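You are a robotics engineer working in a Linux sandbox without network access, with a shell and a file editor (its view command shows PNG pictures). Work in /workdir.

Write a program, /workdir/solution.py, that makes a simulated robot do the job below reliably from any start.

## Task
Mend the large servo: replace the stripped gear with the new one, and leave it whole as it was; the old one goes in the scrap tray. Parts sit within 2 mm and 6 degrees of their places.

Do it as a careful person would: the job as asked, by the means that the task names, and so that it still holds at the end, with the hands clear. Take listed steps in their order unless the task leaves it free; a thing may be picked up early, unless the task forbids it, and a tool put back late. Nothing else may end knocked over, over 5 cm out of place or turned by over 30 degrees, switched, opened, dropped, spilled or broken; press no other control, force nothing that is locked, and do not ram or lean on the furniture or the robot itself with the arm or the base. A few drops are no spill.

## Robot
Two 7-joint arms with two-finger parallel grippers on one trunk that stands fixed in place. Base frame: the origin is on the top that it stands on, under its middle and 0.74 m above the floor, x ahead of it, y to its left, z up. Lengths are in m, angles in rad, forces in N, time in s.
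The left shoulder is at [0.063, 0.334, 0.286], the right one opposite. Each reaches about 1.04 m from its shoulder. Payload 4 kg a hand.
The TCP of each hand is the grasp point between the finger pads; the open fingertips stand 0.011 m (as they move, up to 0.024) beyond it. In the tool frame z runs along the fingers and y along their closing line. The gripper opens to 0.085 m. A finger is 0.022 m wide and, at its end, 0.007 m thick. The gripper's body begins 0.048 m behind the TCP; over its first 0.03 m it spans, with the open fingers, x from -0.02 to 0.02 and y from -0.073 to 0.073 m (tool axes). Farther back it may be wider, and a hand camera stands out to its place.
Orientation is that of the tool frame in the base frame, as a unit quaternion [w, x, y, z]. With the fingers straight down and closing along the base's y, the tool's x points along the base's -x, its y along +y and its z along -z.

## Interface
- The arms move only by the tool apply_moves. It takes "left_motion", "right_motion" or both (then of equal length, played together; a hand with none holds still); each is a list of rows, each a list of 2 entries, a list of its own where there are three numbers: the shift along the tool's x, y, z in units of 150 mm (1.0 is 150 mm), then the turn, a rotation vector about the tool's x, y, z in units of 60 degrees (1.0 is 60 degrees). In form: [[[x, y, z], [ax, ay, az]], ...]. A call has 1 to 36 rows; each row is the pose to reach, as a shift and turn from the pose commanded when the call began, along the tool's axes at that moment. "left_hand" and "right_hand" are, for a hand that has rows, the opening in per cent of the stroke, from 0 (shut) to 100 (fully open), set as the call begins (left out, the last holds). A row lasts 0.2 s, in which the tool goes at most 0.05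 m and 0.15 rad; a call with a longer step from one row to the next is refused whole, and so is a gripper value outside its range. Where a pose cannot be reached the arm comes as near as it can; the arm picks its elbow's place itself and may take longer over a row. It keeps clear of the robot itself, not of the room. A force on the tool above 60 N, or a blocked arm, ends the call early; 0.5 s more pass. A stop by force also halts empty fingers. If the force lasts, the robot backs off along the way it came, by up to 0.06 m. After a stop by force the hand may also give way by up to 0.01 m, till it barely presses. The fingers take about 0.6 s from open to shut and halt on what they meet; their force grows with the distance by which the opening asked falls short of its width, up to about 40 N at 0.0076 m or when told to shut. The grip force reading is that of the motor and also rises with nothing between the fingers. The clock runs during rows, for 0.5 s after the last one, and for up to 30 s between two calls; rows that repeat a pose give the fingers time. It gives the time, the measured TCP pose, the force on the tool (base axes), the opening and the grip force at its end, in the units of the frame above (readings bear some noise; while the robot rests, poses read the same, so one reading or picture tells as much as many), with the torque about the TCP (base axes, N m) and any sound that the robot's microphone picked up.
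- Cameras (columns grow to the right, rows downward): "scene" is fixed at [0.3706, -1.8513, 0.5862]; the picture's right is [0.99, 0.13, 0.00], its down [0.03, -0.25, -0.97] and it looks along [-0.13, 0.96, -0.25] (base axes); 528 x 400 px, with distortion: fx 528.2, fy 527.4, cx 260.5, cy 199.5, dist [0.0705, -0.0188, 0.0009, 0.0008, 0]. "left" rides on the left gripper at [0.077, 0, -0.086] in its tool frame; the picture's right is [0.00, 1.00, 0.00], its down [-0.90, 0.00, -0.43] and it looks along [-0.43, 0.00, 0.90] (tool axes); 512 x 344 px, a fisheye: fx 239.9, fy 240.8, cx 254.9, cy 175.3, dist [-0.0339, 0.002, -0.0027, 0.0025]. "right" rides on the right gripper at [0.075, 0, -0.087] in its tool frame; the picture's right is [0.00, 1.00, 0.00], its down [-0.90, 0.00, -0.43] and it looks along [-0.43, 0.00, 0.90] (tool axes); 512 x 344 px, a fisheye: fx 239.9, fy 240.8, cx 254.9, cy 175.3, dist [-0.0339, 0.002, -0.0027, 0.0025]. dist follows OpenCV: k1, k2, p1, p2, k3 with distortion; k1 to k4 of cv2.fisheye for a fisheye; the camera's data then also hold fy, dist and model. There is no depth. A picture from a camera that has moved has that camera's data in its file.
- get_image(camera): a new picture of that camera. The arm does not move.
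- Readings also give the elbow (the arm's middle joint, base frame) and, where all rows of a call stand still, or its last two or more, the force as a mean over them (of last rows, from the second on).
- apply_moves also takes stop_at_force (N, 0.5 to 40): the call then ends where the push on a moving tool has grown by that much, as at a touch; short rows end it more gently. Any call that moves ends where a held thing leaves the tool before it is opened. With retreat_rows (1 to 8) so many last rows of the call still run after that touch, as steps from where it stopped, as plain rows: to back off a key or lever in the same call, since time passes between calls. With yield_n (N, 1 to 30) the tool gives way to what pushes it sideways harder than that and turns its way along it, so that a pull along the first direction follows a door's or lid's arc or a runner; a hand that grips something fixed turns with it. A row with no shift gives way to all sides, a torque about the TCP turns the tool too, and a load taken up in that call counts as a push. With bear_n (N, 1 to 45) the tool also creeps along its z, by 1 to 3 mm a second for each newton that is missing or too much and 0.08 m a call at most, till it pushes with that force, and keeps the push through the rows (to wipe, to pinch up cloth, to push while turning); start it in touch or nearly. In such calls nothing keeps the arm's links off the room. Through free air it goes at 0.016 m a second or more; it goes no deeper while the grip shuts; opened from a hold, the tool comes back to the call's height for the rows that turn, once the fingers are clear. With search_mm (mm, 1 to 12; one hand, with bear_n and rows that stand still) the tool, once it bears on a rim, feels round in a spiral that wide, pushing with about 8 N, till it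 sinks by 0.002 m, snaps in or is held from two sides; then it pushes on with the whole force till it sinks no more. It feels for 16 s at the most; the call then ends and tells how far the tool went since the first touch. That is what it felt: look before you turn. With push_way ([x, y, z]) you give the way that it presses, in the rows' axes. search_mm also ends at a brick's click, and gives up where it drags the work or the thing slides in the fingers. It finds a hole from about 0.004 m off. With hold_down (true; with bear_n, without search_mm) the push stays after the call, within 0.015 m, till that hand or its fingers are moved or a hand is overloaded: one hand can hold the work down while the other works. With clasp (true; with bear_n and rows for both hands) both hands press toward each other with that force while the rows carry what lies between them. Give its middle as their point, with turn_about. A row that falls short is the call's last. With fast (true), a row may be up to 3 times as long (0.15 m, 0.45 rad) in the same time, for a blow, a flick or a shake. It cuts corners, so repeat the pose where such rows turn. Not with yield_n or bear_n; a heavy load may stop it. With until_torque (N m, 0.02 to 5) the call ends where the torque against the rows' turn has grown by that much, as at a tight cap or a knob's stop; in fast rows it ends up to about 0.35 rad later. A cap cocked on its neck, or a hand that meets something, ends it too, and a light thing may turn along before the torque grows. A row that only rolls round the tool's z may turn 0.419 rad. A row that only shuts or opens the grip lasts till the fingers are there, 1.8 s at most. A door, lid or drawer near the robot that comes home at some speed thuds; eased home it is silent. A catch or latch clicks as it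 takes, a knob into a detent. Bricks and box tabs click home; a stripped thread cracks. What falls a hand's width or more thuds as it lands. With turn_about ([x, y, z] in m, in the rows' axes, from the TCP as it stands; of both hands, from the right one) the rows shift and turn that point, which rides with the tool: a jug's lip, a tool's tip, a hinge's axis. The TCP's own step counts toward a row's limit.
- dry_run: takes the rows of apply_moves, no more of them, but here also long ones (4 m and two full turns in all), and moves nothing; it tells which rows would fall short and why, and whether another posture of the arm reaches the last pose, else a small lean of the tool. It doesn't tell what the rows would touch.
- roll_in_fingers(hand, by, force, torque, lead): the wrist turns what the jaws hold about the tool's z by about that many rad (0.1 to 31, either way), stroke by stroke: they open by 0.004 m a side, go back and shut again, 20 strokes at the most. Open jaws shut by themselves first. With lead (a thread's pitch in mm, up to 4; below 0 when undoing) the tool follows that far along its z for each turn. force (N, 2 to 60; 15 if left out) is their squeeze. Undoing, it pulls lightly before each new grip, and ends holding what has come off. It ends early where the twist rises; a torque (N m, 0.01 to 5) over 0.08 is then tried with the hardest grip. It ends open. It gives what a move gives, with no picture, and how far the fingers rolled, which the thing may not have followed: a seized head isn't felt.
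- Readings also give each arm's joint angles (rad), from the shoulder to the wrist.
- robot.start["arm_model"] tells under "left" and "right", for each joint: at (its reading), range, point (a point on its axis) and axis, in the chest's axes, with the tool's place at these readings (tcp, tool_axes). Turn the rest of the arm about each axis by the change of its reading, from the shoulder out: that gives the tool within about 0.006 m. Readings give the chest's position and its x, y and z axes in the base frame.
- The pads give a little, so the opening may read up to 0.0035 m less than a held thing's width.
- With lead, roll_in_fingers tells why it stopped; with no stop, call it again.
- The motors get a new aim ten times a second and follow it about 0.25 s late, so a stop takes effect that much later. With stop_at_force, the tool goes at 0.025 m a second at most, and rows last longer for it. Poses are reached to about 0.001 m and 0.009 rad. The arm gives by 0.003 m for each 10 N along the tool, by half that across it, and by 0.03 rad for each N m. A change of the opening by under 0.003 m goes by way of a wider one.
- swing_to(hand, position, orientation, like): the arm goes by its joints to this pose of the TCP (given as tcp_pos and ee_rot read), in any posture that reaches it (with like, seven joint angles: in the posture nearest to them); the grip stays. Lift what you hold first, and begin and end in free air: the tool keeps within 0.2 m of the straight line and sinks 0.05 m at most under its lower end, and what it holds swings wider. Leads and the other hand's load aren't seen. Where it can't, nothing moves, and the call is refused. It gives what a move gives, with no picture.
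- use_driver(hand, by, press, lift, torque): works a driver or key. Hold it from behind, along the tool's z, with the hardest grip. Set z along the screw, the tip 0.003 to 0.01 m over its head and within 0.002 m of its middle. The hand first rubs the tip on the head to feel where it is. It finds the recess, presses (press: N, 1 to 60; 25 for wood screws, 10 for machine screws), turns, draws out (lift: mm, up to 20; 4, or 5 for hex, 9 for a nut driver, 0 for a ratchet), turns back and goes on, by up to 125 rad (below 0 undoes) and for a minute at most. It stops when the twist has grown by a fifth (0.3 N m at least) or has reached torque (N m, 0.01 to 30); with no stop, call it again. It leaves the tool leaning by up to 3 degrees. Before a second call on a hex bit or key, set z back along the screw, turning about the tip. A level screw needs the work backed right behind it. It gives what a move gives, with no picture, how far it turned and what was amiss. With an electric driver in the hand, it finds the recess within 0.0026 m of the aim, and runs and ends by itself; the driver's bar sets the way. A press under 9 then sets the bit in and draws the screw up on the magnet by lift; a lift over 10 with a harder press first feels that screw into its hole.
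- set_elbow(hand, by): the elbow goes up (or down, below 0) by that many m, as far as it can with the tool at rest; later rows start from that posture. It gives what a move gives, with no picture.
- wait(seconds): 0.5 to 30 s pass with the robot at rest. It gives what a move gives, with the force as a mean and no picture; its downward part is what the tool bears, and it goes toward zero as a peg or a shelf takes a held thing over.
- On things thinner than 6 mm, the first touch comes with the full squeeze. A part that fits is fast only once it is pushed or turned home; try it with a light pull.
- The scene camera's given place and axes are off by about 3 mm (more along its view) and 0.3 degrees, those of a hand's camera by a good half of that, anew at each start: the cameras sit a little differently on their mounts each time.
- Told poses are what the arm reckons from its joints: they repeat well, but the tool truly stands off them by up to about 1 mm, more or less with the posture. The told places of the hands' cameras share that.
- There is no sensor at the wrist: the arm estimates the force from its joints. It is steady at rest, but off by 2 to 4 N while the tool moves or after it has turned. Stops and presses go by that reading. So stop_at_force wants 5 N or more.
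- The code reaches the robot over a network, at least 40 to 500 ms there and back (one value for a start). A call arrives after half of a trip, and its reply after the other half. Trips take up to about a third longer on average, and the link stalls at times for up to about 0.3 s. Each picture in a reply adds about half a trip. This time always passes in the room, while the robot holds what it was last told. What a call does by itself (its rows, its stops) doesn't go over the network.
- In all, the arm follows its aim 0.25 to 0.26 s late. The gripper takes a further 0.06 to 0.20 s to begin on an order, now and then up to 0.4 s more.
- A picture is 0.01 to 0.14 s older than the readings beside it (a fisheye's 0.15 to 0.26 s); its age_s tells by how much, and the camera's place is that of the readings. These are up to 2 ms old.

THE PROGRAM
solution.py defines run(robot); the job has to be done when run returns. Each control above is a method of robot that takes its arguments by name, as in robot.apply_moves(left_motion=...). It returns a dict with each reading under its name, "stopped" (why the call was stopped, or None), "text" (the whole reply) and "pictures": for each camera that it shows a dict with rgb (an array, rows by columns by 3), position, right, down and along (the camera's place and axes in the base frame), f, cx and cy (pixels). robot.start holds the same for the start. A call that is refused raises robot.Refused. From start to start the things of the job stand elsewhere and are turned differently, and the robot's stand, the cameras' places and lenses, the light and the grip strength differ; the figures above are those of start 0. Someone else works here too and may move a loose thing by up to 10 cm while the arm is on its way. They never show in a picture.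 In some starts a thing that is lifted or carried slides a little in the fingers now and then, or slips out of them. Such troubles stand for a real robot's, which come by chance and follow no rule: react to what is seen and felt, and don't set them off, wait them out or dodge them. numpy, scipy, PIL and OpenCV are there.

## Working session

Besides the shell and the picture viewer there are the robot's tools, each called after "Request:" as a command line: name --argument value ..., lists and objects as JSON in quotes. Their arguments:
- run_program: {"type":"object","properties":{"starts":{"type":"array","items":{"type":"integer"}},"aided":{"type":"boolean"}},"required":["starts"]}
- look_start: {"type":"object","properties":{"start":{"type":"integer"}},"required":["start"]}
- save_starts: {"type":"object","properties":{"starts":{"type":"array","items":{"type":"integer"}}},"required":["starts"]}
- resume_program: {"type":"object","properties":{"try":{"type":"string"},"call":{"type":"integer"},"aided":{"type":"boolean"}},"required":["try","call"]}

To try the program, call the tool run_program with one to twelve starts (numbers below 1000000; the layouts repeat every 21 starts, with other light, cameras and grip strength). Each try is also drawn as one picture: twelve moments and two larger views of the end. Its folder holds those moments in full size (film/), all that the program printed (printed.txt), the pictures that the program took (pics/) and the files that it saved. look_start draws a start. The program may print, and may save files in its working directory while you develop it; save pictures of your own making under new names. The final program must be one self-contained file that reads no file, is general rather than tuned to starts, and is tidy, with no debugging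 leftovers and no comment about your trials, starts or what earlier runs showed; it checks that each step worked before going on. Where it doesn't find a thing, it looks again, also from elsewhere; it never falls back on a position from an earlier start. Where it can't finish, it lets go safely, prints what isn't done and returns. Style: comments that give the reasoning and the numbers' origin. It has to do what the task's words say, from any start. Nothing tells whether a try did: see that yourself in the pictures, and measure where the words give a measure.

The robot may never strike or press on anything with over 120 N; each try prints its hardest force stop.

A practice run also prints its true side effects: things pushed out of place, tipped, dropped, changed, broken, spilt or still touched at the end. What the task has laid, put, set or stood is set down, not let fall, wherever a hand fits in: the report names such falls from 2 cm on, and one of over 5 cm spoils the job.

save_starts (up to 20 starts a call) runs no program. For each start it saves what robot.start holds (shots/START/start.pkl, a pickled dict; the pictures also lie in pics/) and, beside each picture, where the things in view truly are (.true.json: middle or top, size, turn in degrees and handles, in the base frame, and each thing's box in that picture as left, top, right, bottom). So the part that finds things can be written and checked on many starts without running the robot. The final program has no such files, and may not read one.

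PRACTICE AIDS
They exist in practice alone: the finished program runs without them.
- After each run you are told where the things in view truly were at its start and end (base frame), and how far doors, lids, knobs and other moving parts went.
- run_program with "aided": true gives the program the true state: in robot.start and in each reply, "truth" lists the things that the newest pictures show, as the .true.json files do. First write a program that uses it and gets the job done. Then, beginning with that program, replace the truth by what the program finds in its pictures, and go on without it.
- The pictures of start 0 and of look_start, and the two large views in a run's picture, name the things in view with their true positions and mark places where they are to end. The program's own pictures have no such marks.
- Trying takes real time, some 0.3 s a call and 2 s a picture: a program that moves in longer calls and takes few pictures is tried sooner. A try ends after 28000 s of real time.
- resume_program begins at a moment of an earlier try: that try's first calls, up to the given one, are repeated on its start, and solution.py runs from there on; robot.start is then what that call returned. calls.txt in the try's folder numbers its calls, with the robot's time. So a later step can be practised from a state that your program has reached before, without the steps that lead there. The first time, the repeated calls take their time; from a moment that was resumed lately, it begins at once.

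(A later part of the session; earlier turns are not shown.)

Request:
run_program --starts '[6363,6364,6365,6366,6367,6368,6369,6370,6371,6372,6373,6374]'

```text
start 6363: the program ran to its end; ended at 498 s after 224 calls; force stops 0; side effects: none; picture: runs/043_start6363/film.png
truly, at the start (base frame, m): new gear middle [0.071, -0.227, 0.012], turned 65.0 degrees; gear cover middle [0.123, -0.23, 0.062], turned 90.0 degrees; drive wheel middle [0.123, -0.214, 0.086], turned 90.0 degrees; scrap top [0.262, -0.112, 0.004], turned 114.0 degrees; puzzle piece middle [0.223, -0.621, 0.009], turned 3.0 degrees; gear holder middle [0.214, -0.41, 0.011], turned 84.0 degrees; puzzle piece middle [0.223, -0.718, 0.009], turned 179.0 degrees; scrap tray middle [0.262, -0.112, 0.012], turned 114.0 degrees
truly, at the end (base frame, m): gear cover middle [0.123, -0.23, 0.062], turned 90.0 degrees; drive wheel middle [0.123, -0.214, 0.086], turned 90.0 degrees; stripped gear middle [0.263, -0.112, 0.012], turned 43.0 degrees; scrap top [0.262, -0.112, 0.004], turned 114.0 degrees; puzzle piece middle [0.223, -0.718, 0.009], turned 179.0 degrees; puzzle piece middle [0.083, -0.718, 0.009], turned -1.0 degrees; puzzle piece middle [0.223, -0.621, 0.009], turned 3.0 degrees; small dish middle [0.073, -0.62, 0.011], turned 90.0 degrees; puzzle piece middle [0.223, -0.815, 0.009], turned 87.0 degrees; puzzle piece middle [0.083, -0.815, 0.009], turned 92.0 degrees; gear holder middle [0.214, -0.41, 0.011], turned 84.0 degrees
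The servo is mended, and the stripped gear lies in the scrap tray.

start 6364: the program ran to its end; ended at 322 s after 188 calls; force stops 0; side effects: none; picture: runs/043_start6364/film.png
truly, at the start (base frame, m): new gear middle [0.161, 0.321, 0.008], turned 45.0 degrees; gear cover middle [0.177, 0.03, 0.062], turned -90.0 degrees; drive wheel middle [0.177, 0.014, 0.086], turned -90.0 degrees; scrap top [0.275, -0.013, 0.004], turned 92.0 degrees; leaflet middle [0.504, 0.001, 0.133], turned -94.0 degrees; scrap tray middle [0.275, -0.013, 0.012], turned 92.0 degrees; position card middle [0.466, -0.435, 0.124], turned -90.0 degrees; small dish middle [0.227, 0.42, 0.011], turned -90.0 degrees; puzzle piece middle [0.217, 0.518, 0.009], turned 179.0 degrees; trackball ball middle [0.238, -0.247, 0.025], turned 179.0 degrees; small dish middle [0.238, -0.247, 0.011], turned -84.0 degrees; puzzle piece middle [0.217, 0.615, 0.009], turned -88.0 degrees
truly, at the end (base frame, m): new gear middle [0.177, 0.033, 0.06], turned -42.0 degrees; gear cover middle [0.177, 0.03, 0.062], turned -91.0 degrees; drive wheel middle [0.177, 0.014, 0.086], turned -89.0 degrees; stripped gear middle [0.276, -0.012, 0.012], turned -116.0 degrees; scrap top [0.275, -0.013, 0.004], turned 92.0 degrees; position card middle [0.466, -0.435, 0.124], turned -90.0 degrees; puzzle piece middle [0.217, 0.615, 0.009], turned -88.0 degrees; puzzle piece middle [0.077, 0.615, 0.009], turned -93.0 degrees; puzzle piece middle [0.217, 0.518, 0.009], turned 179.0 degrees; puzzle piece middle [0.077, 0.518, 0.009], turned -1.0 degrees; puzzle piece middle [0.077, 0.421, 0.009], turned -177.0 degrees; small dish middle [0.227, 0.42, 0.011], turned -90.0 degrees;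 trackball ball middle [0.238, -0.247, 0.025], turned 179.0 degrees; small dish middle [0.238, -0.247, 0.011], turned -84.0 degrees
The servo is mended, and the stripped gear lies in the scrap tray.

start 6365: the program ran to its end; ended at 404 s after 237 calls; force stops 0; side effects: none; picture: runs/043_start6365/film.png
truly, at the start (base frame, m): new gear middle [0.266, 0.554, 0.008], turned -84.0 degrees; gear cover middle [0.173, 0.52, 0.062], turned 90.0 degrees; drive wheel middle [0.173, 0.536, 0.086], turned 90.0 degrees; scrap top [0.093, 0.598, 0.004], turned 62.0 degrees; trackball ball middle [0.099, 0.749, 0.025], turned 16.0 degrees; small dish middle [0.099, 0.749, 0.011], turned 113.0 degrees; puzzle piece middle [0.273, 0.032, 0.009], turned 179.0 degrees; puzzle piece middle [0.273, -0.065, 0.009], turned 87.0 degrees; puzzle piece middle [0.273, 0.129, 0.009], turned 3.0 degrees; scrap tray middle [0.093, 0.598, 0.012], turned 62.0 degrees; puzzle piece middle [0.133, 0.032, 0.009], turned -1.0 degrees; puzzle piece middle [0.133, -0.065, 0.009], turned 92.0 degrees; small dish middle [0.123, 0.13, 0.011], turned 90.0 degrees; position card middle [-0.116, 0.985, 0.124], turned 90.0 degrees
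truly, at the end (base frame, m): gear cover middle [0.173, 0.52, 0.062], turned 90.0 degrees; drive wheel middle [0.173, 0.536, 0.086], turned 90.0 degrees; stripped gear middle [0.094, 0.599, 0.012], turned 60.0 degrees; scrap top [0.093, 0.598, 0.004], turned 62.0 degrees; trackball ball middle [0.099, 0.749, 0.025], turned 16.0 degrees; small dish middle [0.099, 0.749, 0.011], turned 113.0 degrees; scrap tray middle [0.093, 0.598, 0.012], turned 62.0 degrees; leaflet middle [-0.119, 0.442, 0.133], turned 84.0 degrees; puzzle piece middle [0.273, -0.065, 0.009], turned 87.0 degrees
The servo is mended, and the stripped gear lies in the scrap tray.

start 6366: the program ran to its end; ended at 388 s after 202 calls; force stops 0; side effects: none; picture: runs/043_start6366/film.png
truly, at the start (base frame, m): new gear middle [0.119, 0.22, 0.02], turned -101.0 degrees; gear cover middle [0.177, 0.03, 0.062], turned -90.0 degrees; drive wheel middle [0.177, 0.014, 0.086], turned -90.0 degrees; scrap top [0.067, -0.151, 0.004], turned -92.0 degrees; leaflet middle [0.461, 0.106, 0.133], turned -91.0 degrees; trackball ball middle [0.246, -0.151, 0.025], turned 167.0 degrees; small dish middle [0.246, -0.151, 0.011], turned -96.0 degrees; small dish middle [0.227, 0.42, 0.011], turned -90.0 degrees; position card middle [0.466, -0.435, 0.124], turned -90.0 degrees; gear holder middle [0.136, 0.198, 0.011], turned -112.0 degrees; puzzle piece middle [0.217, 0.518, 0.009], turned 179.0 degrees
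truly, at the end (base frame, m): new gear middle [0.177, 0.033, 0.06], turned -11.0 degrees; gear cover middle [0.177, 0.03, 0.062], turned -90.0 degrees; drive wheel middle [0.177, 0.015, 0.086], turned -90.0 degrees; stripped gear middle [0.078, -0.15, 0.012], turned -89.0 degrees; scrap top [0.067, -0.151, 0.004], turned -92.0 degrees; position card middle [0.466, -0.435, 0.124], turned -90.0 degrees; puzzle piece middle [0.217, 0.615, 0.009], turned -88.0 degrees; puzzle piece middle [0.077, 0.615, 0.009], turned -93.0 degrees; puzzle piece middle [0.217, 0.518, 0.009], turned 179.0 degrees; puzzle piece middle [0.077, 0.518, 0.009], turned -1.0 degrees; puzzle piece middle [0.077, 0.421, 0.009], turned -177.0 degrees; small dish middle [0.227, 0.42, 0.011], turned -90.0 degrees
The servo is mended, and the stripped gear lies in the scrap tray.

start 6367: the program ran to its end; ended at 324 s after 182 calls; force stops 0; side effects: none; picture: runs/043_start6367/film.png
truly, at the start (base frame, m): new gear middle [0.258, -0.01, 0.008], turned 113.0 degrees; gear cover middle [0.177, 0.03, 0.062], turned -90.0 degrees; drive wheel middle [0.177, 0.014, 0.086], turned -90.0 degrees; scrap top [0.198, -0.187, 0.004], turned -79.0 degrees; leaflet middle [0.498, 0.025, 0.133], turned -90.0 degrees; trackball ball middle [0.327, -0.087, 0.025], turned 179.0 degrees; position card middle [0.466, -0.435, 0.124], turned -90.0 degrees; small dish middle [0.327, -0.087, 0.011], turned -84.0 degrees; scrap tray middle [0.198, -0.187, 0.012], turned -79.0 degrees; small dish middle [0.227, 0.42, 0.011], turned -90.0 degrees
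truly, at the end (base frame, m): new gear middle [0.177, 0.033, 0.06], turned 157.0 degrees; gear cover middle [0.177, 0.03, 0.062], turned -90.0 degrees; drive wheel middle [0.177, 0.014, 0.086], turned -89.0 degrees; stripped gear middle [0.197, -0.188, 0.012], turned -120.0 degrees; scrap top [0.198, -0.187, 0.004], turned -79.0 degrees; position card middle [0.466, -0.435, 0.124], turned -90.0 degrees; puzzle piece middle [0.217, 0.615, 0.009], turned -88.0 degrees; puzzle piece middle [0.077, 0.615, 0.009], turned -93.0 degrees; puzzle piece middle [0.217, 0.518, 0.009], turned 179.0 degrees; puzzle piece middle [0.077, 0.518, 0.009], turned -1.0 degrees; puzzle piece middle [0.077, 0.421, 0.009], turned -177.0 degrees; small dish middle [0.227, 0.42, 0.011], turned -90.0 degrees
The servo is mended, and the stripped gear lies in the scrap tray.

start 6368: the program ran to its end; ended at 345 s after 193 calls; force stops 0; side effects: none; picture: runs/043_start6368/film.png
truly, at the start (base frame, m): new gear middle [0.217, 0.014, 0.008], turned 166.0 degrees; gear cover middle [0.127, 0.03, 0.062], turned -90.0 degrees; drive wheel middle [0.127, 0.014, 0.086], turned -90.0 degrees; scrap top [0.099, -0.204, 0.004], turned -54.0 degrees; leaflet middle [0.429, 0.069, 0.133], turned -95.0 degrees; trackball ball middle [0.26, -0.085, 0.025], turned -173.0 degrees; position card middle [0.416, -0.435, 0.124], turned -90.0 degrees; small dish middle [0.26, -0.085, 0.011], turned -76.0 degrees; scrap tray middle [0.099, -0.204, 0.012], turned -54.0 degrees
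truly, at the end (base frame, m): new gear middle [0.127, 0.033, 0.06], turned 137.0 degrees; gear cover middle [0.127, 0.03, 0.062], turned -90.0 degrees; drive wheel middle [0.127, 0.014, 0.086], turned -89.0 degrees; stripped gear middle [0.101, -0.206, 0.012], turned 30.0 degrees; scrap top [0.099, -0.204, 0.004], turned -54.0 degrees; position card middle [0.416, -0.435, 0.124], turned -90.0 degrees; puzzle piece middle [0.167, 0.615, 0.009], turned -88.0 degrees; small dish middle [0.177, 0.42, 0.011], turned -90.0 degrees
The servo is mended, and the stripped gear lies in the scrap tray.

start 6369: the program ran to its end; ended at 368 s after 214 calls; force stops 0; side effects: none; picture: runs/043_start6369/film.png
truly, at the start (base frame, m): new gear middle [0.095, -0.154, 0.008], turned 88.0 degrees; gear cover middle [0.123, -0.23, 0.062], turned 90.0 degrees; drive wheel middle [0.123, -0.214, 0.086], turned 90.0 degrees; scrap top [0.135, -0.009, 0.004], turned 65.0 degrees; gear holder middle [0.248, -0.42, 0.011], turned 130.0 degrees; puzzle piece middle [0.223, -0.621, 0.009], turned 3.0 degrees; puzzle piece middle [0.223, -0.718, 0.009], turned 179.0 degrees
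truly, at the end (base frame, m): gear cover middle [0.123, -0.23, 0.062], turned 90.0 degrees; drive wheel middle [0.123, -0.215, 0.086], turned 90.0 degrees; stripped gear middle [0.136, -0.009, 0.012], turned 30.0 degrees; scrap top [0.135, -0.009, 0.004], turned 65.0 degrees; puzzle piece middle [0.223, -0.718, 0.009], turned 179.0 degrees; puzzle piece middle [0.083, -0.718, 0.009], turned -1.0 degrees; puzzle piece middle [0.223, -0.621, 0.009], turned 3.0 degrees; small dish middle [0.073, -0.62, 0.011], turned 90.0 degrees; puzzle piece middle [0.223, -0.815, 0.009], turned 87.0 degrees; puzzle piece middle [0.083, -0.815, 0.009], turned 92.0 degrees; gear holder middle [0.248, -0.42, 0.011], turned 130.0 degrees
Trying again: the new gear is no longer where it was.
The servo is mended, and the stripped gear lies in the scrap tray.

start 6370: the program ran to its end; ended at 340 s after 193 calls; force stops 0; side effects: none; picture: runs/043_start6370/film.png
truly, at the start (base frame, m): new gear middle [0.064, 0.237, 0.008], turned 51.0 degrees; gear cover middle [0.177, 0.03, 0.062], turned -90.0 degrees; drive wheel middle [0.177, 0.014, 0.086], turned -90.0 degrees; scrap top [0.133, -0.146, 0.004], turned -58.0 degrees; leaflet middle [0.366, 0.135, 0.133], turned -91.0 degrees; trackball ball middle [0.295, -0.176, 0.025], turned 154.0 degrees; small dish middle [0.295, -0.176, 0.011], turned -109.0 degrees; scrap tray middle [0.133, -0.146, 0.012], turned -58.0 degrees; gear holder middle [0.2, 0.225, 0.011], turned -100.0 degrees; small dish middle [0.227, 0.42, 0.011], turned -90.0 degrees
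truly, at the end (base frame, m): gear cover middle [0.177, 0.03, 0.062], turned -90.0 degrees; drive wheel middle [0.177, 0.014, 0.086], turned -88.0 degrees; stripped gear middle [0.135, -0.146, 0.012], turned -120.0 degrees; scrap top [0.133, -0.146, 0.004], turned -58.0 degrees; position card middle [0.466, -0.435, 0.124], turned -90.0 degrees; puzzle piece middle [0.217, 0.615, 0.009], turned -88.0 degrees; puzzle piece middle [0.077, 0.615, 0.009], turned -93.0 degrees; puzzle piece middle [0.217, 0.518, 0.009], turned 179.0 degrees; puzzle piece middle [0.077, 0.518, 0.009], turned -1.0 degrees; puzzle piece middle [0.077, 0.421, 0.009], turned -177.0 degrees; small dish middle [0.227, 0.42, 0.011], turned -90.0 degrees
The servo is mended, and the stripped gear lies in the scrap tray.

start 6371: the program ran to its end; ended at 342 s after 223 calls; force stops 0; side effects: none; picture: runs/043_start6371/film.png
truly, at the start (base frame, m): new gear middle [0.204, 0.071, 0.008], turned -47.0 degrees; gear cover middle [0.127, 0.03, 0.062], turned -90.0 degrees; drive wheel middle [0.127, 0.014, 0.086], turned -90.0 degrees; scrap top [0.11, -0.124, 0.004], turned -65.0 degrees; leaflet middle [0.446, 0.055, 0.133], turned -92.0 degrees; trackball ball middle [0.281, -0.053, 0.025], turned 150.0 degrees; small dish middle [0.281, -0.053, 0.011], turned -113.0 degrees; gear holder middle [0.13, 0.189, 0.011], turned -104.0 degrees; scrap tray middle [0.11, -0.124, 0.012], turned -65.0 degrees; position card middle [0.416, -0.435, 0.124], turned -90.0 degrees
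truly, at the end (base frame, m): new gear middle [0.127, 0.033, 0.06], turned -137.0 degrees; gear cover middle [0.127, 0.03, 0.062], turned -90.0 degrees; drive wheel middle [0.127, 0.014, 0.086], turned -90.0 degrees; stripped gear middle [0.111, -0.124, 0.012], turned -92.0 degrees; scrap top [0.11, -0.124, 0.004], turned -65.0 degrees; position card middle [0.416, -0.435, 0.124], turned -90.0 degrees; puzzle piece middle [0.167, 0.615, 0.009], turned -88.0 degrees; puzzle piece middle [0.027, 0.615, 0.009], turned -93.0 degrees; puzzle piece middle [0.167, 0.518, 0.009], turned 179.0 degrees; puzzle piece middle [0.027, 0.518, 0.009], turned -1.0 degrees; small dish middle [0.177, 0.42, 0.011], turned -90.0 degrees; puzzle piece middle [0.027, 0.421, 0.009], turned -177.0 degrees
Trying again: the drive wheel slipped out of the fingers.
The servo is mended, and the stripped gear lies in the scrap tray.

start 6372: the program ran to its end; ended at 489 s after 233 calls; force stops 0; side effects: none; picture: runs/043_start6372/film.png
truly, at the start (base frame, m): new gear middle [0.224, 0.107, 0.008], turned -107.0 degrees; gear cover middle [0.177, 0.03, 0.062], turned -90.0 degrees; drive wheel middle [0.177, 0.014, 0.086], turned -90.0 degrees; scrap top [0.15, -0.123, 0.004], turned -76.0 degrees; leaflet middle [0.477, 0.06, 0.133], turned -81.0 degrees; trackball ball middle [0.281, -0.237, 0.025], turned -160.0 degrees; small dish middle [0.281, -0.237, 0.011], turned -63.0 degrees; scrap tray middle [0.15, -0.123, 0.012], turned -76.0 degrees; position card middle [0.466, -0.435, 0.124], turned -90.0 degrees
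truly, at the end (base frame, m): new gear middle [0.177, 0.033, 0.06], turned -107.0 degrees; gear cover middle [0.177, 0.03, 0.062], turned -90.0 degrees; drive wheel middle [0.177, 0.014, 0.086], turned -90.0 degrees; stripped gear middle [0.154, -0.102, 0.012], turned -64.0 degrees; scrap top [0.15, -0.123, 0.004], turned -76.0 degrees; position card middle [0.466, -0.435, 0.124], turned -90.0 degrees; puzzle piece middle [0.217, 0.615, 0.009], turned -88.0 degrees; puzzle piece middle [0.077, 0.615, 0.009], turned -93.0 degrees; puzzle piece middle [0.217, 0.518, 0.009], turned 179.0 degrees; puzzle piece middle [0.077, 0.518, 0.009], turned -1.0 degrees; puzzle piece middle [0.077, 0.421, 0.009], turned -177.0 degrees; small dish middle [0.227, 0.42, 0.011], turned -90.0 degrees; trackball ball middle [0.281, -0.237, 0.025], turned -160.0 degrees; small dish middle [0.281, -0.237, 0.011], turned -63.0 degrees
Trying again: the output gear doesn't go home.
The servo is mended, and the stripped gear lies in the scrap tray.

start 6373: the program ran to its end; ended at 346 s after 183 calls; force stops 0; side effects: none; picture: runs/043_start6373/film.png
truly, at the start (base frame, m): new gear middle [0.26, 0.147, 0.008], turned 53.0 degrees; gear cover middle [0.177, 0.03, 0.062], turned -90.0 degrees; drive wheel middle [0.177, 0.014, 0.086], turned -90.0 degrees; scrap top [0.181, -0.138, 0.004], turned -100.0 degrees; leaflet middle [0.453, 0.066, 0.133], turned -89.0 degrees; trackball ball middle [0.289, -0.137, 0.025], turned 154.0 degrees; small dish middle [0.289, -0.137, 0.011], turned -109.0 degrees; position card middle [0.466, -0.435, 0.124], turned -90.0 degrees; scrap tray middle [0.181, -0.138, 0.012], turned -100.0 degrees; gear holder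 middle [0.151, 0.186, 0.011], turned -123.0 degrees; small dish middle [0.227, 0.42, 0.011], turned -90.0 degrees
truly, at the end (base frame, m): new gear middle [0.177, 0.033, 0.06], turned 6.0 degrees; gear cover middle [0.177, 0.03, 0.062], turned -91.0 degrees; drive wheel middle [0.177, 0.014, 0.086], turned -90.0 degrees; stripped gear middle [0.186, -0.118, 0.012], turned -89.0 degrees; scrap top [0.181, -0.138, 0.004], turned -100.0 degrees; position card middle [0.466, -0.435, 0.124], turned -90.0 degrees; puzzle piece middle [0.217, 0.615, 0.009], turned -88.0 degrees; puzzle piece middle [0.077, 0.615, 0.009], turned -93.0 degrees; puzzle piece middle [0.217, 0.518, 0.009], turned 179.0 degrees; puzzle piece middle [0.077, 0.518, 0.009], turned -1.0 degrees; puzzle piece middle [0.077, 0.421, 0.009], turned -177.0 degrees; small dish middle [0.227, 0.42, 0.011], turned -90.0 degrees
The servo is mended, and the stripped gear lies in the scrap tray.

start 6374: the program ran to its end; ended at 368 s after 205 calls; force stops 0; side effects: none; picture: runs/043_start6374/film.png
truly, at the start (base frame, m): new gear middle [0.124, 0.007, 0.011], turned 0.0 degrees; gear cover middle [0.177, 0.03, 0.062], turned -90.0 degrees; drive wheel middle [0.177, 0.014, 0.086], turned -90.0 degrees; scrap top [0.274, 0.076, 0.004], turned -76.0 degrees; leaflet middle [0.449, 0.009, 0.133], turned -89.0 degrees; trackball ball middle [0.24, -0.15, 0.025], turned -177.0 degrees; small dish middle [0.24, -0.15, 0.011], turned -80.0 degrees; scrap tray middle [0.274, 0.076, 0.012], turned -76.0 degrees; small dish middle [0.227, 0.42, 0.011], turned -90.0 degrees; puzzle piece middle [0.217, 0.518, 0.009], turned 179.0 degrees
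truly, at the end (base frame, m): gear cover middle [0.177, 0.03, 0.062], turned -90.0 degrees; drive wheel middle [0.177, 0.014, 0.086], turned -90.0 degrees; stripped gear middle [0.275, 0.076, 0.012], turned -90.0 degrees; scrap top [0.274, 0.076, 0.004], turned -76.0 degrees; position card middle [0.466, -0.435, 0.124], turned -90.0 degrees; puzzle piece middle [0.217, 0.615, 0.009], turned -88.0 degrees; puzzle piece middle [0.077, 0.615, 0.009], turned -93.0 degrees; puzzle piece middle [0.217, 0.518, 0.009], turned 179.0 degrees; puzzle piece middle [0.077, 0.518, 0.009], turned -1.0 degrees; puzzle piece middle [0.077, 0.421, 0.009], turned -177.0 degrees; small dish middle [0.227, 0.42, 0.011], turned -90.0 degrees
The servo is mended, and the stripped gear lies in the scrap tray.
```

```bash
cd /workdir && python3 dev/final.py /tmp/f.png runs/043_* && python3 -c "
from PIL import Image; print(Image.open('/tmp/f.png').size)"; cat dev/final.py
```

```text
(1080, 1080)
"""final.py out.png run... : per run three crops: gear train before the cover goes on, closed servo, tray"""
import sys,glob,json,numpy as np
from PIL import Image, ImageDraw
def proj(c,p):
    v=np.array([c['right'],c['down'],c['along']])@(np.array(p)-c['position']); a=np.hypot(*v[:2]); t=np.arctan2(a,v[2])
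    s=t*np.polyval(np.r_[c['dist'][::-1],1],t*t)/a
    return c['cx']+c['f']*v[0]*s, c['cy']+c['fy']*v[1]*s, np.linalg.norm(v)
def servo(n):
    for f in glob.glob(f'shots/{n%21}/**/*.true.json',recursive=True):
        d=json.load(open(f)); d=d if isinstance(d,list) else d.get('things',d.get('truth'))
        for t in d:
            if t['name']=='gear cover': return t.get('centre') or t.get('middle')
runs=sys.argv[2:]; S=180; W=Image.new('RGB',(6*S,((len(runs)+5)//6)*3*S))
for i,r in enumerate(runs):
    n=int(r.split('start')[1]); p=servo(n); fs=sorted(glob.glob(r+'/pics/*.png'))
    for j,f in enumerate((fs[-5],fs[-3],fs[-1])):
        c=json.load(open(f[:-3]+'json')); q,half=p,.05
        if j==2:
            al,dn=np.array(c['along']),np.array(c['down']); X=-.43*al-.9*dn; Z=.9*al-.43*dn
            q=c['position']-.076*X+.087*Z; q=q+Z*(0.012-q[2])/Z[2]; half=.065
        u,v,d=proj(c,q); h=240*half/d
        im=Image.open(f).crop((int(u-h),int(v-h),int(u+h),int(v+h))).resize((S,S),Image.LANCZOS)
        ImageDraw.Draw(im).text((3,3),f'{n}',fill='yellow'); W.paste(im,((i%6)*S,(i//6)*3*S+j*S))
W.save(sys.argv[1])
```

View /tmp/f.png

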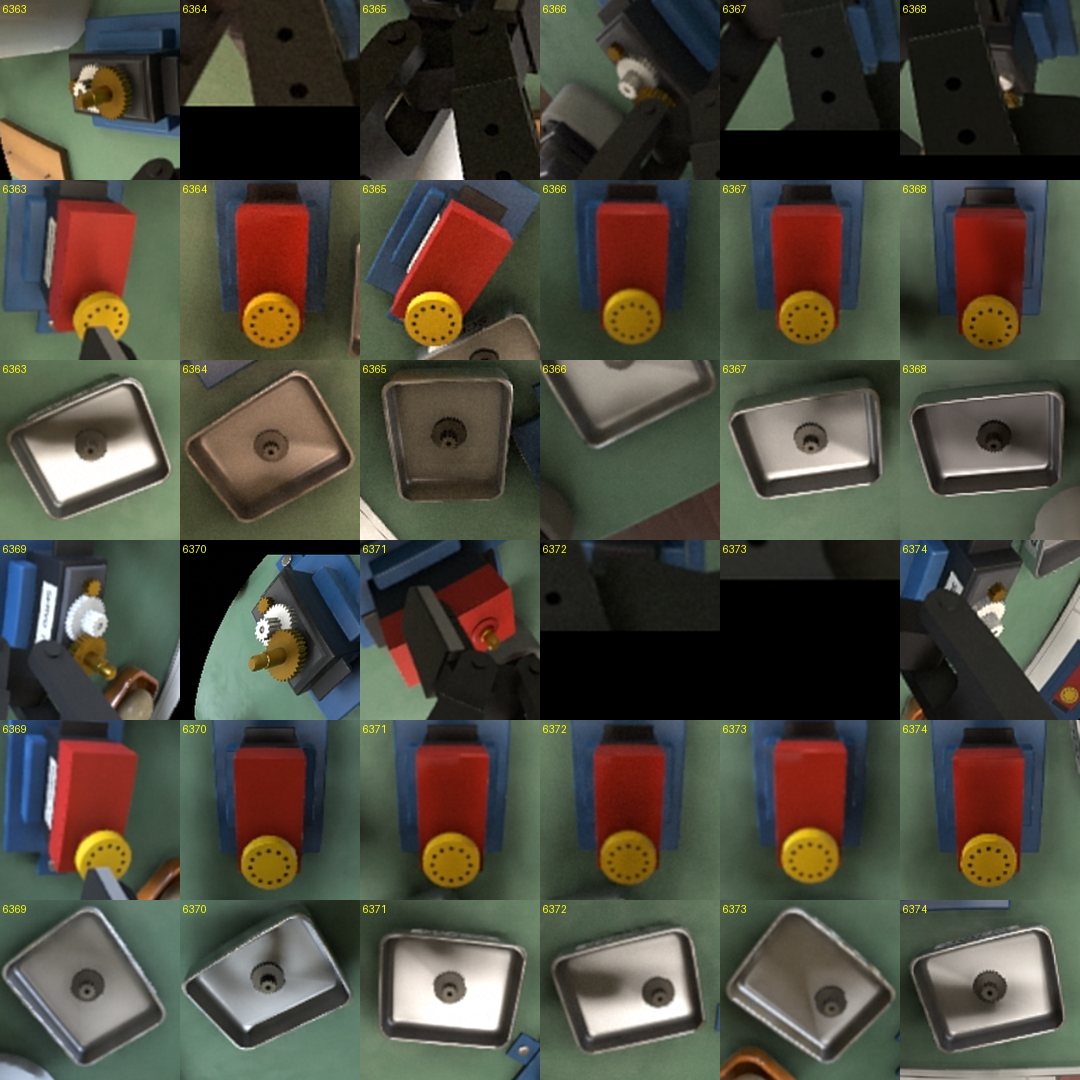

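```bash
cd /workdir && ls runs/043_start6366/pics/*.png | tail -8; tail -30 runs/043_start6366/calls.txt | cut -c1-170; echo; sed -n 1,400p runs/043_start6372/calls.txt | cut -c1-150 | sed -n 118,190p
```

```text
runs/043_start6366/pics/150_right.png
runs/043_start6366/pics/167_right.png
runs/043_start6366/pics/181_right.png
runs/043_start6366/pics/196_right.png
runs/043_start6366/pics/212_right.png
runs/043_start6366/pics/231_right.png
runs/043_start6366/pics/234_right.png
runs/043_start6366/pics/239_right.png
173 335.6 s dry_run
174 338.0 s apply_moves
175 338.3 s get_image
176 339.8 s apply_moves
177 341.8 s apply_moves
178 343.4 s apply_moves
179 346.4 s apply_moves
180 349.2 s apply_moves
181 351.6 s apply_moves
182 352.6 s apply_moves
183 355.2 s apply_moves
184 356.8 s apply_moves
185 358.6 s apply_moves
186 360.1 s apply_moves
187 362.7 s apply_moves
188 365.0 s apply_moves
189 366.8 s apply_moves
190 368.6 s apply_moves
191 368.9 s dry_run
192 370.4 s apply_moves
193 370.7 s get_image
194 371.3 s dry_run
195 373.7 s apply_moves
196 374.0 s get_image
197 374.6 s dry_run
198 377.6 s apply_moves
199 380.0 s apply_moves
200 380.3 s get_image
201 383.8 s apply_moves
202 387.6 s apply_moves

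118 218.5 s apply_moves
119 220.6 s apply_moves
120 221.6 s apply_moves
121 223.4 s apply_moves
122 228.6 s apply_moves
123 230.2 s apply_moves
124 232.1 s apply_moves
125 232.4 s dry_run
126 234.3 s apply_moves
127 234.6 s get_image
128 236.1 s apply_moves
129 238.1 s apply_moves
130 239.8 s apply_moves
131 242.9 s apply_moves
132 245.7 s apply_moves
133 248.0 s apply_moves
134 249.0 s apply_moves
135 251.2 s apply_moves
136 268.8 s apply_moves
137 270.4 s apply_moves
138 271.5 s apply_moves
139 273.2 s apply_moves
140 290.6 s apply_moves
141 292.2 s apply_moves
142 293.2 s apply_moves
143 294.9 s apply_moves
144 312.4 s apply_moves
145 314.0 s apply_moves
146 315.1 s apply_moves
147 316.9 s apply_moves
148 334.1 s apply_moves
149 335.8 s apply_moves
150 338.2 s apply_moves
151 338.9 s dry_run
152 341.6 s apply_moves
153 342.8 s apply_moves
154 345.2 s apply_moves
155 347.1 s apply_moves
156 348.7 s apply_moves
157 350.4 s apply_moves
158 350.7 s dry_run
159 352.4 s apply_moves
160 352.7 s get_image
161 353.3 s dry_run
162 355.0 s apply_moves
163 355.3 s get_image
164 355.9 s dry_run
165 359.5 s apply_moves
166 361.2 s set_elbow
167 361.5 s get_image
168 362.1 s dry_run
169 365.2 s apply_moves
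170 368.2 s apply_moves
171 370.7 s apply_moves
172 372.7 s set_elbow
173 373.0 s get_image
174 376.7 s dry_run
175 378.7 s apply_moves
176 379.0 s get_image
177 380.5 s apply_moves
178 382.5 s apply_moves
179 384.3 s apply_moves
180 387.4 s apply_moves
181 390.0 s apply_moves
182 392.2 s apply_moves
183 393.2 s apply_moves
184 396.3 s apply_moves
185 397.9 s apply_moves
186 399.8 s apply_moves
187 400.2 s dry_run
188 403.0 s apply_moves
189 403.3 s get_image
190 404.9 s apply_moves
```

```bash
cd /workdir && cat dev/p7_job.py
```

```text
# ======================================================================
# The job
# ======================================================================

CLEARANCE = 0.02         # the fingers come down this much wider than what they take


def pinch(spot, yaws, leans, cants=0.0):
    """Tool poses that have the end of the pads over the spot, and their lowest corner at its height.

    The pads (22 mm wide) touch 4 mm from their end, and the more they lean the nearer to their
    low corner. A cant tips the closing line itself, and one open finger comes down by it.
    """
    aside = -0.007 * np.clip(leans / 0.6, -1, 1)
    rise = (0.011 - np.abs(aside)) * np.abs(np.sin(leans)) + 0.004 * np.cos(leans) + 0.008 * np.abs(cants)
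    touch = np.c_[aside, 0 * aside, np.full(len(aside), finger_reach(0.02) - 0.004)]
    axes = turn_z(yaws) @ turn(np.multiply.outer(cants, [1.0, 0.0, 0.0])) @ tool_down(0.0, leans)
    return (Pose(spot, axes) * Pose(-touch)).raised(rise)


def upright_grasps(part, any_way=False):
    """Tool poses, in the part's frame, that hold it as it goes on the servo.

    To be pressed home it is held within 20 degrees of its axis. Only to get it out of a tight
    place the hand may lean till the camera or the wrist nears the bench.
    """
    leans = np.arange(-4, 7) * 0.175 if any_way else np.arange(-2, 3) * 0.175
    yaws, leans, cants, along = combinations(all_round((48 if any_way else 24) if part.round else 2), leans,
                                             (0, 0.22, -0.22) if any_way else (0,),
                                             (0,) if part.round else (0, 0.012, -0.012))
    return pinch(np.outer(along, [1, 0, 0]) + (part.tips - 0.001 * any_way) * UP, yaws, leans, cants)


def rough_grasps(part, least, most):
    """Grasps for a part that has toppled or is hemmed in, and that can be set down with a lean from least
    to most. Gives for each closing line the tool poses in the part's frame, their costs, and the width met."""
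    R, corners = part.pose.R, part.pose.apply(part.corners)
    square = np.cross(R[:, 2], UP) if part.round else R[:, np.argmin(np.abs(R[2, :2]))]
    deep, top = max(part.place[2] - 0.006, lowest(part, part.pose) + 0.002, 0.002), corners[:, 2].max()
    flips, leans, heights = combinations((0, np.pi), np.linspace(-0.75, 1.2, 14), (deep, max(deep, top - 0.007)))
    for yaw, cant in itertools.product(np.arctan2(*square[1::-1]) + all_round(24)[:12], (0, 0.25, -0.25, 0.5, -0.5)):
        line = (turn_z(yaw) @ turn([cant, 0, 0]))[:, 1]
        span = (corners - part.place) @ line
        spots = (part.place + (span.max() + span.min()) / 2 * line) * [1, 1, 0] + np.outer(heights, UP)
        grasps = part.pose.inverse() * pinch(spots, yaw + flips, leans, cant * np.cos(flips))
        # Held squarely across its axis, it is righted by a lean of the hand: by up to 100 degrees at
        # a time, so from upside down by way of its side. The cover stands safer on its long side.
        own = np.abs(line @ R)
        askew = np.arcsin(min(own[2], 1)) if part.round else np.arccos(min(own[:2].max(), 1)) + 0.2 * own[1]
        # The strain is over 1 where the hand can't lean far enough to set it down upright.
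        off_middle = np.arccos(np.clip(grasps.R[:, 2] @ tool_down(0.0, (least + most) / 2)[2], -1, 1))
        strain = 1 + off_middle - (most - least) / 2
        # A cant, or a hold on no more than its top, is for the tightest places; least of all where that top tapers.
        taper = np.ptp(span[corners[:, 2] > top - 0.0065]) - np.ptp(span[corners[:, 2] > top - 0.002])
        makeshift = 25 * abs(cant) + (heights > deep) * (6 + 16 * ramp(taper, 0.001, 0.005))
        yield grasps, 8 + 4 * strain ** 2 + 2 * leans ** 2 + 20 * min(askew, 0.7) + makeshift, np.ptp(span)


# Grasps of one width by one arm: tool poses in the part's frame, the ways that they are come at
# from, the poses that this begins at, and their efforts. sure: it is known how the part will be held.
Offer = namedtuple("Offer", "arm grasps ways hovers efforts width opening sure")


class Job:
    def __init__(self, robot):
        self.servo, self.tray = make_servo(), make_tray()
        self.wheel, self.cover, self.output, self.stripped, self.new = self.parts = make_parts()
        for part in self.parts[:4]:
            part.seated = True
        self.bench = Bench([self.servo, self.tray, *self.parts])
        self.link = Link(robot)
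        left, right = self.arms = [Arm(self.link, name, self.bench) for name in ("left", "right")]
        left.other, right.other = right, left
        self.scout = Scout(self.link, self.bench, self.arms)
        self.groping = False             # a middle gear is being felt for on the deck
        self.over_tray = False           # the stripped gear has left the fingers over the tray

    @property
    def main(self):
        """The arm that does all work on the servo; the other one only fetches and carries."""
        return self.arms[0]

    @property
    def holding(self):
        return any(arm.part is not None for arm in self.arms)

    def seat(self, part):
        return self.servo.pose * part.seat

    def seats(self, part):
        """What was taken off goes back turned as it was; the new gear may go on any way round."""
        return self.seat(part) * Pose(0 * UP, turn_z(all_round(24 if part is self.new else 1)))

    def over_servo(self, pose):
        return apart(pose, self.servo.pose) < 0.06 and pose.p[2] > 0.04

    # ---- choosing grasps

    def effort_at_seat(self, arm, part, tools, opening=None):
        # Held off its middle, a part is more easily twisted out of true.
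        effort = arm.effort(tools, opening or part.grip + CLEARANCE, tips_fit=True) + 50 * apart(tools, self.seat(part))
        if part in (self.stripped, self.new):
            # The middle gear has the motor's pinion on one side and a pin on the other:
            # the fingers fit in only across the servo, within 15 degrees.
            effort[np.abs(tools.R[:, :, 1] @ self.servo.pose.R[:, 0]) > 0.27] = np.inf
        return effort

    def offer(self, arm, part, grasps, costs, width, clearance=CLEARANCE, sure=True):
        """From its seat a part is drawn straight up; elsewhere the hand comes and goes along its fingers."""
        tools, opening = part.pose * grasps, min(width + clearance, STROKE)
        ways = np.where(part.seated, UP, -tools.axis)
        if part.seated:
            efforts = self.effort_at_seat(arm, part, tools, opening)
        else:
            efforts = arm.effort(tools, opening, ways) + 50 * apart(tools, part.pose)
        return Offer(arm, grasps, ways, tools.shifted(LIFT * ways), efforts + costs, width, opening, sure)

    def leans_to_land(self, arm, part):
        """The least and the most that the hand can lean as it sets the part down on a free place."""
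        spots, _ = self.parking_spots(part, arm, self.main)
        yaws, leans = combinations(all_round(12), np.arange(-3, 6) * 0.25)
        can = np.zeros(len(leans), bool)
        for spot in spots:
            tools = pinch(spot + part.middle / 2, yaws, leans)
            can |= np.isfinite(arm.effort(tools, min(2 * part.radius + CLEARANCE, STROKE), tips_fit=True))
        return leans[can].min(initial=0), leans[can].max(initial=0)

    def offers_to_move(self, arm, part):
        """All ways to get hold of the part."""
        grasps = upright_grasps(part, any_way=not part.seated)
        # With a lean or a cant, less of the pads lies on the part.
        costs = 6 * (np.pi - grasps.tilt) + 14 * np.abs(grasps.R[:, 2, 1])
        if self.groping:                 # just over the deck, and wide enough for a gear at its edge
            return [self.offer(arm, part, grasps.raised(0.002 - part.tips), costs, 0.036, sure=False)]
        if part.seated:
            return [self.offer(arm, part, grasps, costs, part.grip)]
        if not part.round:               # held the same way round as for its seat, it can be left ready for that
            mounts, at_seat = self.grasps_to_mount(part)
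            costs += 5 * (grasps.R[:, 0, 0] * mounts.R[np.argmin(at_seat), 0, 0] < 0)
        kinds = [(*kind, False) for kind in rough_grasps(part, *self.leans_to_land(arm, part))]
        if part.pose.tilt < 0.9:
            kinds.append((grasps, costs, part.grip, True))
        # Where room is short, the fingers make do with 4 mm a side.
        return [self.offer(arm, part, grasps, costs + extra, width, clearance, sure)
                for grasps, costs, width, sure in kinds for clearance, extra in ((CLEARANCE, 0), (0.008, 3))]

    def grasps_to_mount(self, part):
        """Upright grasps, and what it costs the main arm to seat the part with each."""
        grasps = upright_grasps(part)
        self.bench.ignored = [other for other in self.parts if other.seated] + [part]     # those above will be off
        at_seat = np.min([self.effort_at_seat(self.main, part, seat * grasps) for seat in self.seats(part)], 0)
        self.bench.ignored = [part]
        if part is self.cover:
            # It is pushed over the shaft with 10 N; on a lever of over 20 mm that can tip it between the pads.
            at_seat += 2 * ramp(OUTPUT_X - grasps.p[:, 0], 0.02, 0.025)
        return grasps, 2 * at_seat

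    def offer_to_mount(self, part):
        return self.offer(self.main, part, *self.grasps_to_mount(part), part.grip)

    # ---- taking

    def locate(self, part):
        """Find the part again if it was lost."""
        self.bench.ignored = [part]
        if part.pose is not None:
            return
        seat = self.seat(part)
        over_servo = self.over_servo(part.last_pose)
        # A plain gear can't be told from the dark grey deck by its colour, so it is felt for there, once.
        self.groping = over_servo and part.colour == "plain" and not self.groping
        if self.groping:
            part.pose, part.seated = seat, True
        elif over_servo and part.colour != "plain":
            part.pose = self.scout.inspect(part, seat.p - 0.003 * UP)
            part.seated = part.pose is not None and part.pose.tilt < 0.2 and apart(part.pose, seat) < 0.004
        if part.pose is None:
            self.scout.find_part(part, part.last_pose.p)

    def pick(self, part, offer):
        """Take the part by one of these grasps. False if there is no clear way to any."""
        arm, on_servo = offer.arm, self.over_servo(part.pose)
        part.misses += 1
        index = arm.travel_to_best(offer.hovers, offer.efforts, offer.opening, part.pose * offer.grasps)
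        if index is None:
            return False
        if part.seated:
            self.scout.look(arm)         # for a fresh sight of the free places
        elif not self.scout.confirm(arm, part):
            raise Trouble(f"the {part.name} is no longer where it was")
        tool = part.pose * offer.grasps[index]
        arm.slide(tool.shifted(0.03 * offer.ways[index]))
        arm.feel(0.03, force=10, step=0.005, way=offer.ways[index])
        amiss, leeway = None, 0.003 if offer.sure else 0.006
        if np.linalg.norm(arm.measured.p - tool.p) > leeway:
            amiss = f"the fingers met something on their way to the {part.name}"
        else:
            arm.set_fingers(0)
            # The pads give, so the opening may read up to 3.5 mm less.
            if not max(offer.sure * (offer.width - 0.004), 0.005) < arm.width < offer.width + leeway:
                amiss = f"the fingers shut to {1000 * arm.width:.1f} mm, which isn't the {part.name}"
        arm.held = arm.measured.inverse() * part.pose
        arm.held = arm.held.shifted([0, -arm.held.apply(part.middle)[1], 0])     # the fingers centre it
        part.lose()
        if amiss:
            arm.set_fingers(offer.opening)
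            raise Trouble(amiss)
        arm.part, arm.sure, part.misses, self.groping = part, offer.sure, 0, False
        if on_servo:                     # it may hang on the shaft or a pin
            arm.hover = arm.pose.raised(LIFT)
        arm.back_off()
        return True

    def take(self, part, arms):
        """Have the part in hand, if it can well be done by the first of these arms. Gives the arm."""
        for arm in arms:
            if arm.part is part:
                return arm
        self.locate(part)
        offers = [offer for arm in arms for offer in self.offers_to_move(arm, part)]
        costs = [(offer.efforts + offer.arm.dislike(offer.hovers)).min() + 8 * arms.index(offer.arm)
                 for offer in offers]
        for index in np.argsort(costs)[:6]:
            if self.pick(part, offers[index]):
                return offers[index].arm
        part.lose()                      # new views may show more room round it
        raise Trouble(f"neither hand can get at the {part.name}")

    # ---- putting

    def parking_spots(self, part, putter, taker):
        """Places with room for the part and the fingers that these arms reach, and their costs."""
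        free = self.bench.headroom(GRID[:, :, None] + 0.008 * UP, np.zeros(1))[..., 0] > 0
        # Things get moved, so only what was just seen bare counts, and the place that the part itself leaves.
        free &= np.any(self.scout.bare, 0) | footprint((part.pose or part.last_pose).apply(part.corners), 0.01)
        clear = CELL * ndimage.distance_transform_edt(free)[::4, ::4]
        spots, clear = GRID[::4, ::4][clear > part.radius + 0.012], clear[clear > part.radius + 0.012]
        cost = 10 * np.linalg.norm(spots - self.servo.pose.p, axis=1) + 2 * ramp(clear - part.radius, 0.035, 0.012)
        # What ends up over the bench's edge, or against the trunk or an arm's foot, is hard to get back.
        cost += 10 * around(self.bench.heights() > 0, 0.12)[cells_under(spots)]
        for pillar in self.bench.pillars:
            cost += 3 * ramp(np.linalg.norm(spots - pillar, axis=1), 0.2, 0.1)
        for arm in {putter, taker} if len(spots) else ():
            reach = [np.isfinite(arm.effort(Pose(spots + 0.03 * UP, tool_down(yaw)), STROKE)) for yaw in all_round(4)]
            cost += np.where(np.any(reach, 0) | (arm is not taker), 10 * ramp(np.sum(reach, 0), 3, 0), np.inf)
        best = np.argsort(cost)[:min(20, np.isfinite(cost).sum())]
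        return spots[best], cost[best]

    def landings(self, arm, spots, costs):
        """Tool poses that set the held part down on one of the spots, as upright as can be, and their efforts."""
        part, held = arm.part, arm.held
        upright = np.arctan2(held.axis[0], -held.axis[2]) if abs(held.axis[1]) < 0.6 else 0.0
        leans = np.r_[np.linspace(np.clip(upright, -0.9, 1.3), 0, 7), -0.2, 0.2, -0.4, 0.4, 0.7]
        yaws = arm.pose.yaw + all_round(12 if abs(upright) < 0.4 else 24)      # a low wrist fits in few directions
        spot, yaw, lean = combinations(range(len(spots)), yaws, np.unique(leans.round(2)))
        axes = Pose(0 * UP, tool_down(yaw, lean))
        tips = fingertips(arm.width)
        bottom = np.minimum(axes[:, None].apply(held.apply(part.corners))[..., 2].min(1),
                            axes[:, None].apply(tips[:, :3])[..., 2].min(1) - 0.005)
        tools = axes.shifted(spots[spot] - axes.apply(held.apply(part.middle)) * [1, 1, 0]).raised(-bottom)
        efforts = arm.effort(tools, min(arm.width + CLEARANCE, STROKE), tips_fit=True)
        if not part.round:               # it has to be left turned so that it can be taken on to its seat
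            (grasps, at_seat), landed = self.grasps_to_mount(part), tools * held
            standing = Pose(spots[spot], turn_z(landed.yaw))
            onward = [self.main.effort(standing * grasps[k], part.grip + CLEARANCE) + at_seat[k]
                      for k in np.argsort(at_seat)[:3]]
            efforts += 8 * (np.isinf(onward).all(0) | (landed.tilt > 0.7))
        return tools, efforts + costs[spot] + 15 * np.abs(lean - upright)

    def lay_down(self, arm, spots, costs, into=None):
        """Set the held part down by touch. False if none of the spots can be reached."""
        if not len(spots):
            return False
        tools, efforts = self.landings(arm, spots, costs)
        index = arm.travel_to_best(tools.raised(LIFT), efforts, onward=tools)
        if index is None:
            return False
        if into is not None and not self.scout.confirm(arm, into):
            raise Trouble(f"the {into.name} is no longer where it was")
        if not arm.feel(LIFT - 0.012, force=10, step=0.005):
            arm.feel(0.02)
        # An early touch may be another thing there; if it comes again, the part hangs lower than was thought.
        if arm.measured.p[2] > tools[index].p[2] + 0.014 and arm.sure:
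            arm.sure = False
            raise Trouble(f"the {arm.part.name} met something above its place")
        part, pose = arm.part, arm.measured * arm.held
        part.pose = resting(part, pose.apply(part.middle) * [1, 1, 0], turn_z(pose.yaw))
        if into is not None or not arm.sure or max(pose.tilt, part.last_pose.tilt) > 0.25:
            part.lose()                  # only a look will tell how it has come to rest
        self.let_go(arm)
        return True

    def let_go(self, arm):
        arm.part = None
        arm.set_fingers(arm.width + CLEARANCE / 2)
        arm.back_off()
        self.bench.ignored = []

    def park(self, arm, taker):
        if not self.lay_down(arm, *self.parking_spots(arm.part, arm, taker)):
            elsewhere = self.servo.pose.p if taker is arm else self.scout.middle
            self.scout.look_at(arm, elsewhere + 0.12 * UP, self.scout.views[-2:])
            raise Trouble(f"there is no free place for the {arm.part.name}")

    def insert(self, arm, part, goal):
        """Lower the held part onto its pin or shaft till it is home."""
        def height():
            return arm.measured.p[2] - goal.p[2]

        def home(within):
            return self.link.snaps > snaps if part.snaps else height() < within

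        snaps = self.link.snaps
        arm.feel(LIFT - part.engages - 0.005, force=10, step=0.005)
        for _ in range(4):
            # The arm stops up to 1 mm off its aim, and reads that well.
            arm.slide(arm.pose.shifted((goal.p - arm.measured.p) * [1, 1, 0]))
            arm.feel(height() + 0.007)
            if home(0.0015):
                return
            arm.search()
            # Anywhere but on its pin a gear stands 12 mm or more too high. Less than that
            # under the search's push means that it has slid down in the fingers.
            if home(0.007):
                return
            # The cover catches three times (on the shaft's tip, its shoulder and the deck's edge),
            # and feeling round drags it aside, so each time it starts from the middle again.
            arm.slide(goal.raised(height() + 0.003), 0.002)
        arm.sure = False
        raise Trouble(f"the {part.name} doesn't go home")

    def press(self, part, spot):
        """Push on this spot of a seated part with shut fingers. 6 N snaps it home, if it isn't yet."""
        # The closing line lies across the servo, so that the fingers' backs keep off the wheel.
        yaws, leans = combinations(np.add.outer(all_round(2), (0, 0.26, -0.26, 0.52, -0.52)).ravel(),
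                                   np.arange(-2, 3) * 0.175)
        tools = part.pose * pinch(np.array(spot), yaws, leans)
        for arm in self.arms:
            if arm.travel_to_best(tools.raised(LIFT), arm.effort(tools, 0.0, tips_fit=True), 0.0) is not None:
                if not arm.feel(LIFT - 0.008, force=10, step=0.005):
                    arm.feel(0.016, force=10)
                arm.back_off()
                return

    # ---- the steps; each gives True once it is done, and is called again till then

    def find_servo(self):
        if self.servo.pose is None:
            self.scout.survey()
            self.scout.find_servo(self.servo, self.cover, self.wheel)
        efforts = [sum(self.effort_at_seat(arm, part, self.seat(part) * upright_grasps(part)).min()
                       for part in self.parts[:4]) for arm in self.arms]
        if not np.isfinite(min(efforts)):
            self.servo.lose()
            raise Trouble("neither arm can work on the servo")
        # Changing the arm costs new pictures, so the other one has to be clearly better.
        if efforts[1] + 2 < efforts[0]:
            self.arms.reverse()
        for part in self.parts[:4]:
            part.pose = self.seat(part)
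        return True

    def measure_servo(self):
        self.scout.calibrate(self.main, self.servo, self.cover, self.wheel)
        for part in self.parts[:4]:
            part.pose = self.seat(part)
        return True

    def find_loose_things(self):
        views = self.scout.views
        if self.tray.pose is None:
            self.scout.find_tray(self.tray, self.servo.pose.p, views)
        self.scout.find_part(self.new, self.servo.pose.p, views)
        return True

    def lay_ready(self, part):
        """Have the part stand on the bench, where the main arm can take it to its seat."""
        if not self.holding:
            self.locate(part)
            standing = part.pose.tilt < 0.01 and abs(part.pose.p[2]) < 0.001
            # Where it has been missed twice, it is first moved to a better place by any grasp that will do.
            if standing and part.misses < 2 and np.isfinite(self.offer_to_mount(part).efforts).any():
                return True
        self.park(self.take(part, self.arms), self.main)
        return False

    def scrap(self, part):
        if self.tray.pose is None:
            self.scout.find_tray(self.tray, self.tray.last_pose.p)
        if part.pose is None and not self.holding:
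            self.over_tray |= apart(part.last_pose, self.tray.pose) < 0.08
            if self.over_tray and self.scout.sees_gear_in(self.tray):
                return True
        # Its floor measures 92 by 72 mm; the open fingers need 25 mm on either side.
        offsets = np.array(list(itertools.product((0, -0.02, 0.02), (0, -0.01, 0.01), [TRAY_FLOOR])))
        grasps = self.tray.pose.raised(TRAY_FLOOR) * upright_grasps(part)
        arms = sorted(self.arms, key=lambda arm: np.isinf(arm.effort(grasps, 0.03, tips_fit=True)).all())
        arm = self.take(part, arms)
        if not self.lay_down(arm, self.tray.pose.apply(offsets), 100 * np.hypot(*offsets[:, :2].T), self.tray):
            self.park(arm, arm.other)
        return False

    def mount(self, part):
        # After a failed attempt the part is still in hand. It is then set down and taken anew,
        # which also puts it straight if it had slid in the fingers.
        if not (self.lay_ready(part) and self.pick(part, self.offer_to_mount(part))):
            return False
        arm = self.main
        tools = self.seats(part) * arm.held.inverse()
        index = arm.travel_to_best(tools.raised(LIFT), self.effort_at_seat(arm, part, tools, arm.width + CLEARANCE / 2))
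        if index is None:
            raise Trouble("there is no clear way to the servo")
        self.insert(arm, part, tools[index])
        part.pose, part.seated = self.seat(part), True
        self.let_go(arm)
        return True

    def make_fast(self):
        """The push on the wheel can spring the cover. All is fast once each pop has had its snap."""
        for part, spot in ((self.cover, (-0.02, 0, 0.0235)), (self.wheel, (0, 0, 0.0155))):
            self.press(part, spot)
            if self.link.snaps >= self.link.pops:
                return True
        raise Trouble("the cover or the wheel was heard to come loose")

    def look_over(self):
        """The servo has to look as it did before it was opened."""
        views = self.scout.look_round(self.cover.place, 1)
        for part in (self.cover, self.wheel):
            if not views or agreement(views, part, self.seat(part)) < 0.45:
                raise Trouble(f"the {part.name} isn't seen in its place")
        return True

    def clear_away(self):
        """Set down whatever is still held, and take the hands away."""
        for arm in self.arms:
            if arm.part is not None and not self.lay_down(arm, *self.parking_spots(arm.part, arm, arm)):
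                arm.hover = arm.pose     # with no free place in reach, it goes down by touch where it is
                arm.feel(arm.pose.p[2])
                self.let_go(arm)
        for arm in self.arms:
            arm.go_home()
        return True

    def persist(self, step, *parts):
        last = "it doesn't come to lie as it should"
        for arm in self.arms:
            arm.choice, arm.shunned = None, []
        for _ in range(20):
            try:
                for arm in self.arms:
                    if arm.part is None and arm.width < 0.005:     # shut, maybe on a pin
                        arm.set_fingers(CLEARANCE)
                    arm.back_off()
                if step(*parts):
                    return
            except Missing:
                raise
            except Trouble as trouble:
                print(f"Trying again: {trouble}.")
                last = trouble
                for arm in self.arms:
                    arm.shun_last_choice()
        raise Trouble(last)

    def mend(self):
        """Gives a line for each thing that isn't done."""
        # Everything is found before the servo is opened. The rest follows the leaflet.
        steps = [("finding the servo", self.find_servo),
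                 ("measuring the servo's place", self.measure_servo),
                 ("finding the tray and the new gear", self.find_loose_things)]
        steps += [(f"taking off the {part.name}", self.lay_ready, part) for part in self.parts[:3]]
        scrapping = ("putting the stripped gear in the tray", self.scrap, self.stripped)
        steps += [scrapping]
        steps += [(f"fitting the {part.name}", self.mount, part) for part in (self.new, *self.parts[2::-1])]
        # At the end the tray is looked into once more, and the old gear fetched if it isn't there.
        steps += [("pressing all home", self.make_fast), ("looking the servo over", self.look_over), scrapping]
        undone = []
        while steps and not undone:
            what, step, *parts = steps.pop(0)
            try:
                self.persist(step, *parts)
            except Trouble as trouble:
                # An old gear that is off its pin but lost is no reason to leave the servo open.
                if not (steps and step == self.scrap and isinstance(trouble, Missing)):
                    undone.append(f"{what} ({trouble})")
        undone += [what for what, *_ in steps]
        try:
            self.persist(self.clear_away)
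        except Trouble as trouble:
            undone.append(f"taking the hands away ({trouble})")
        return undone


def run(robot):
    undone = Job(robot).mend()
    for line in undone:
        print(f"Not done: {line}.")
    if not undone:
        print("The servo is mended, and the stripped gear lies in the scrap tray.")
```

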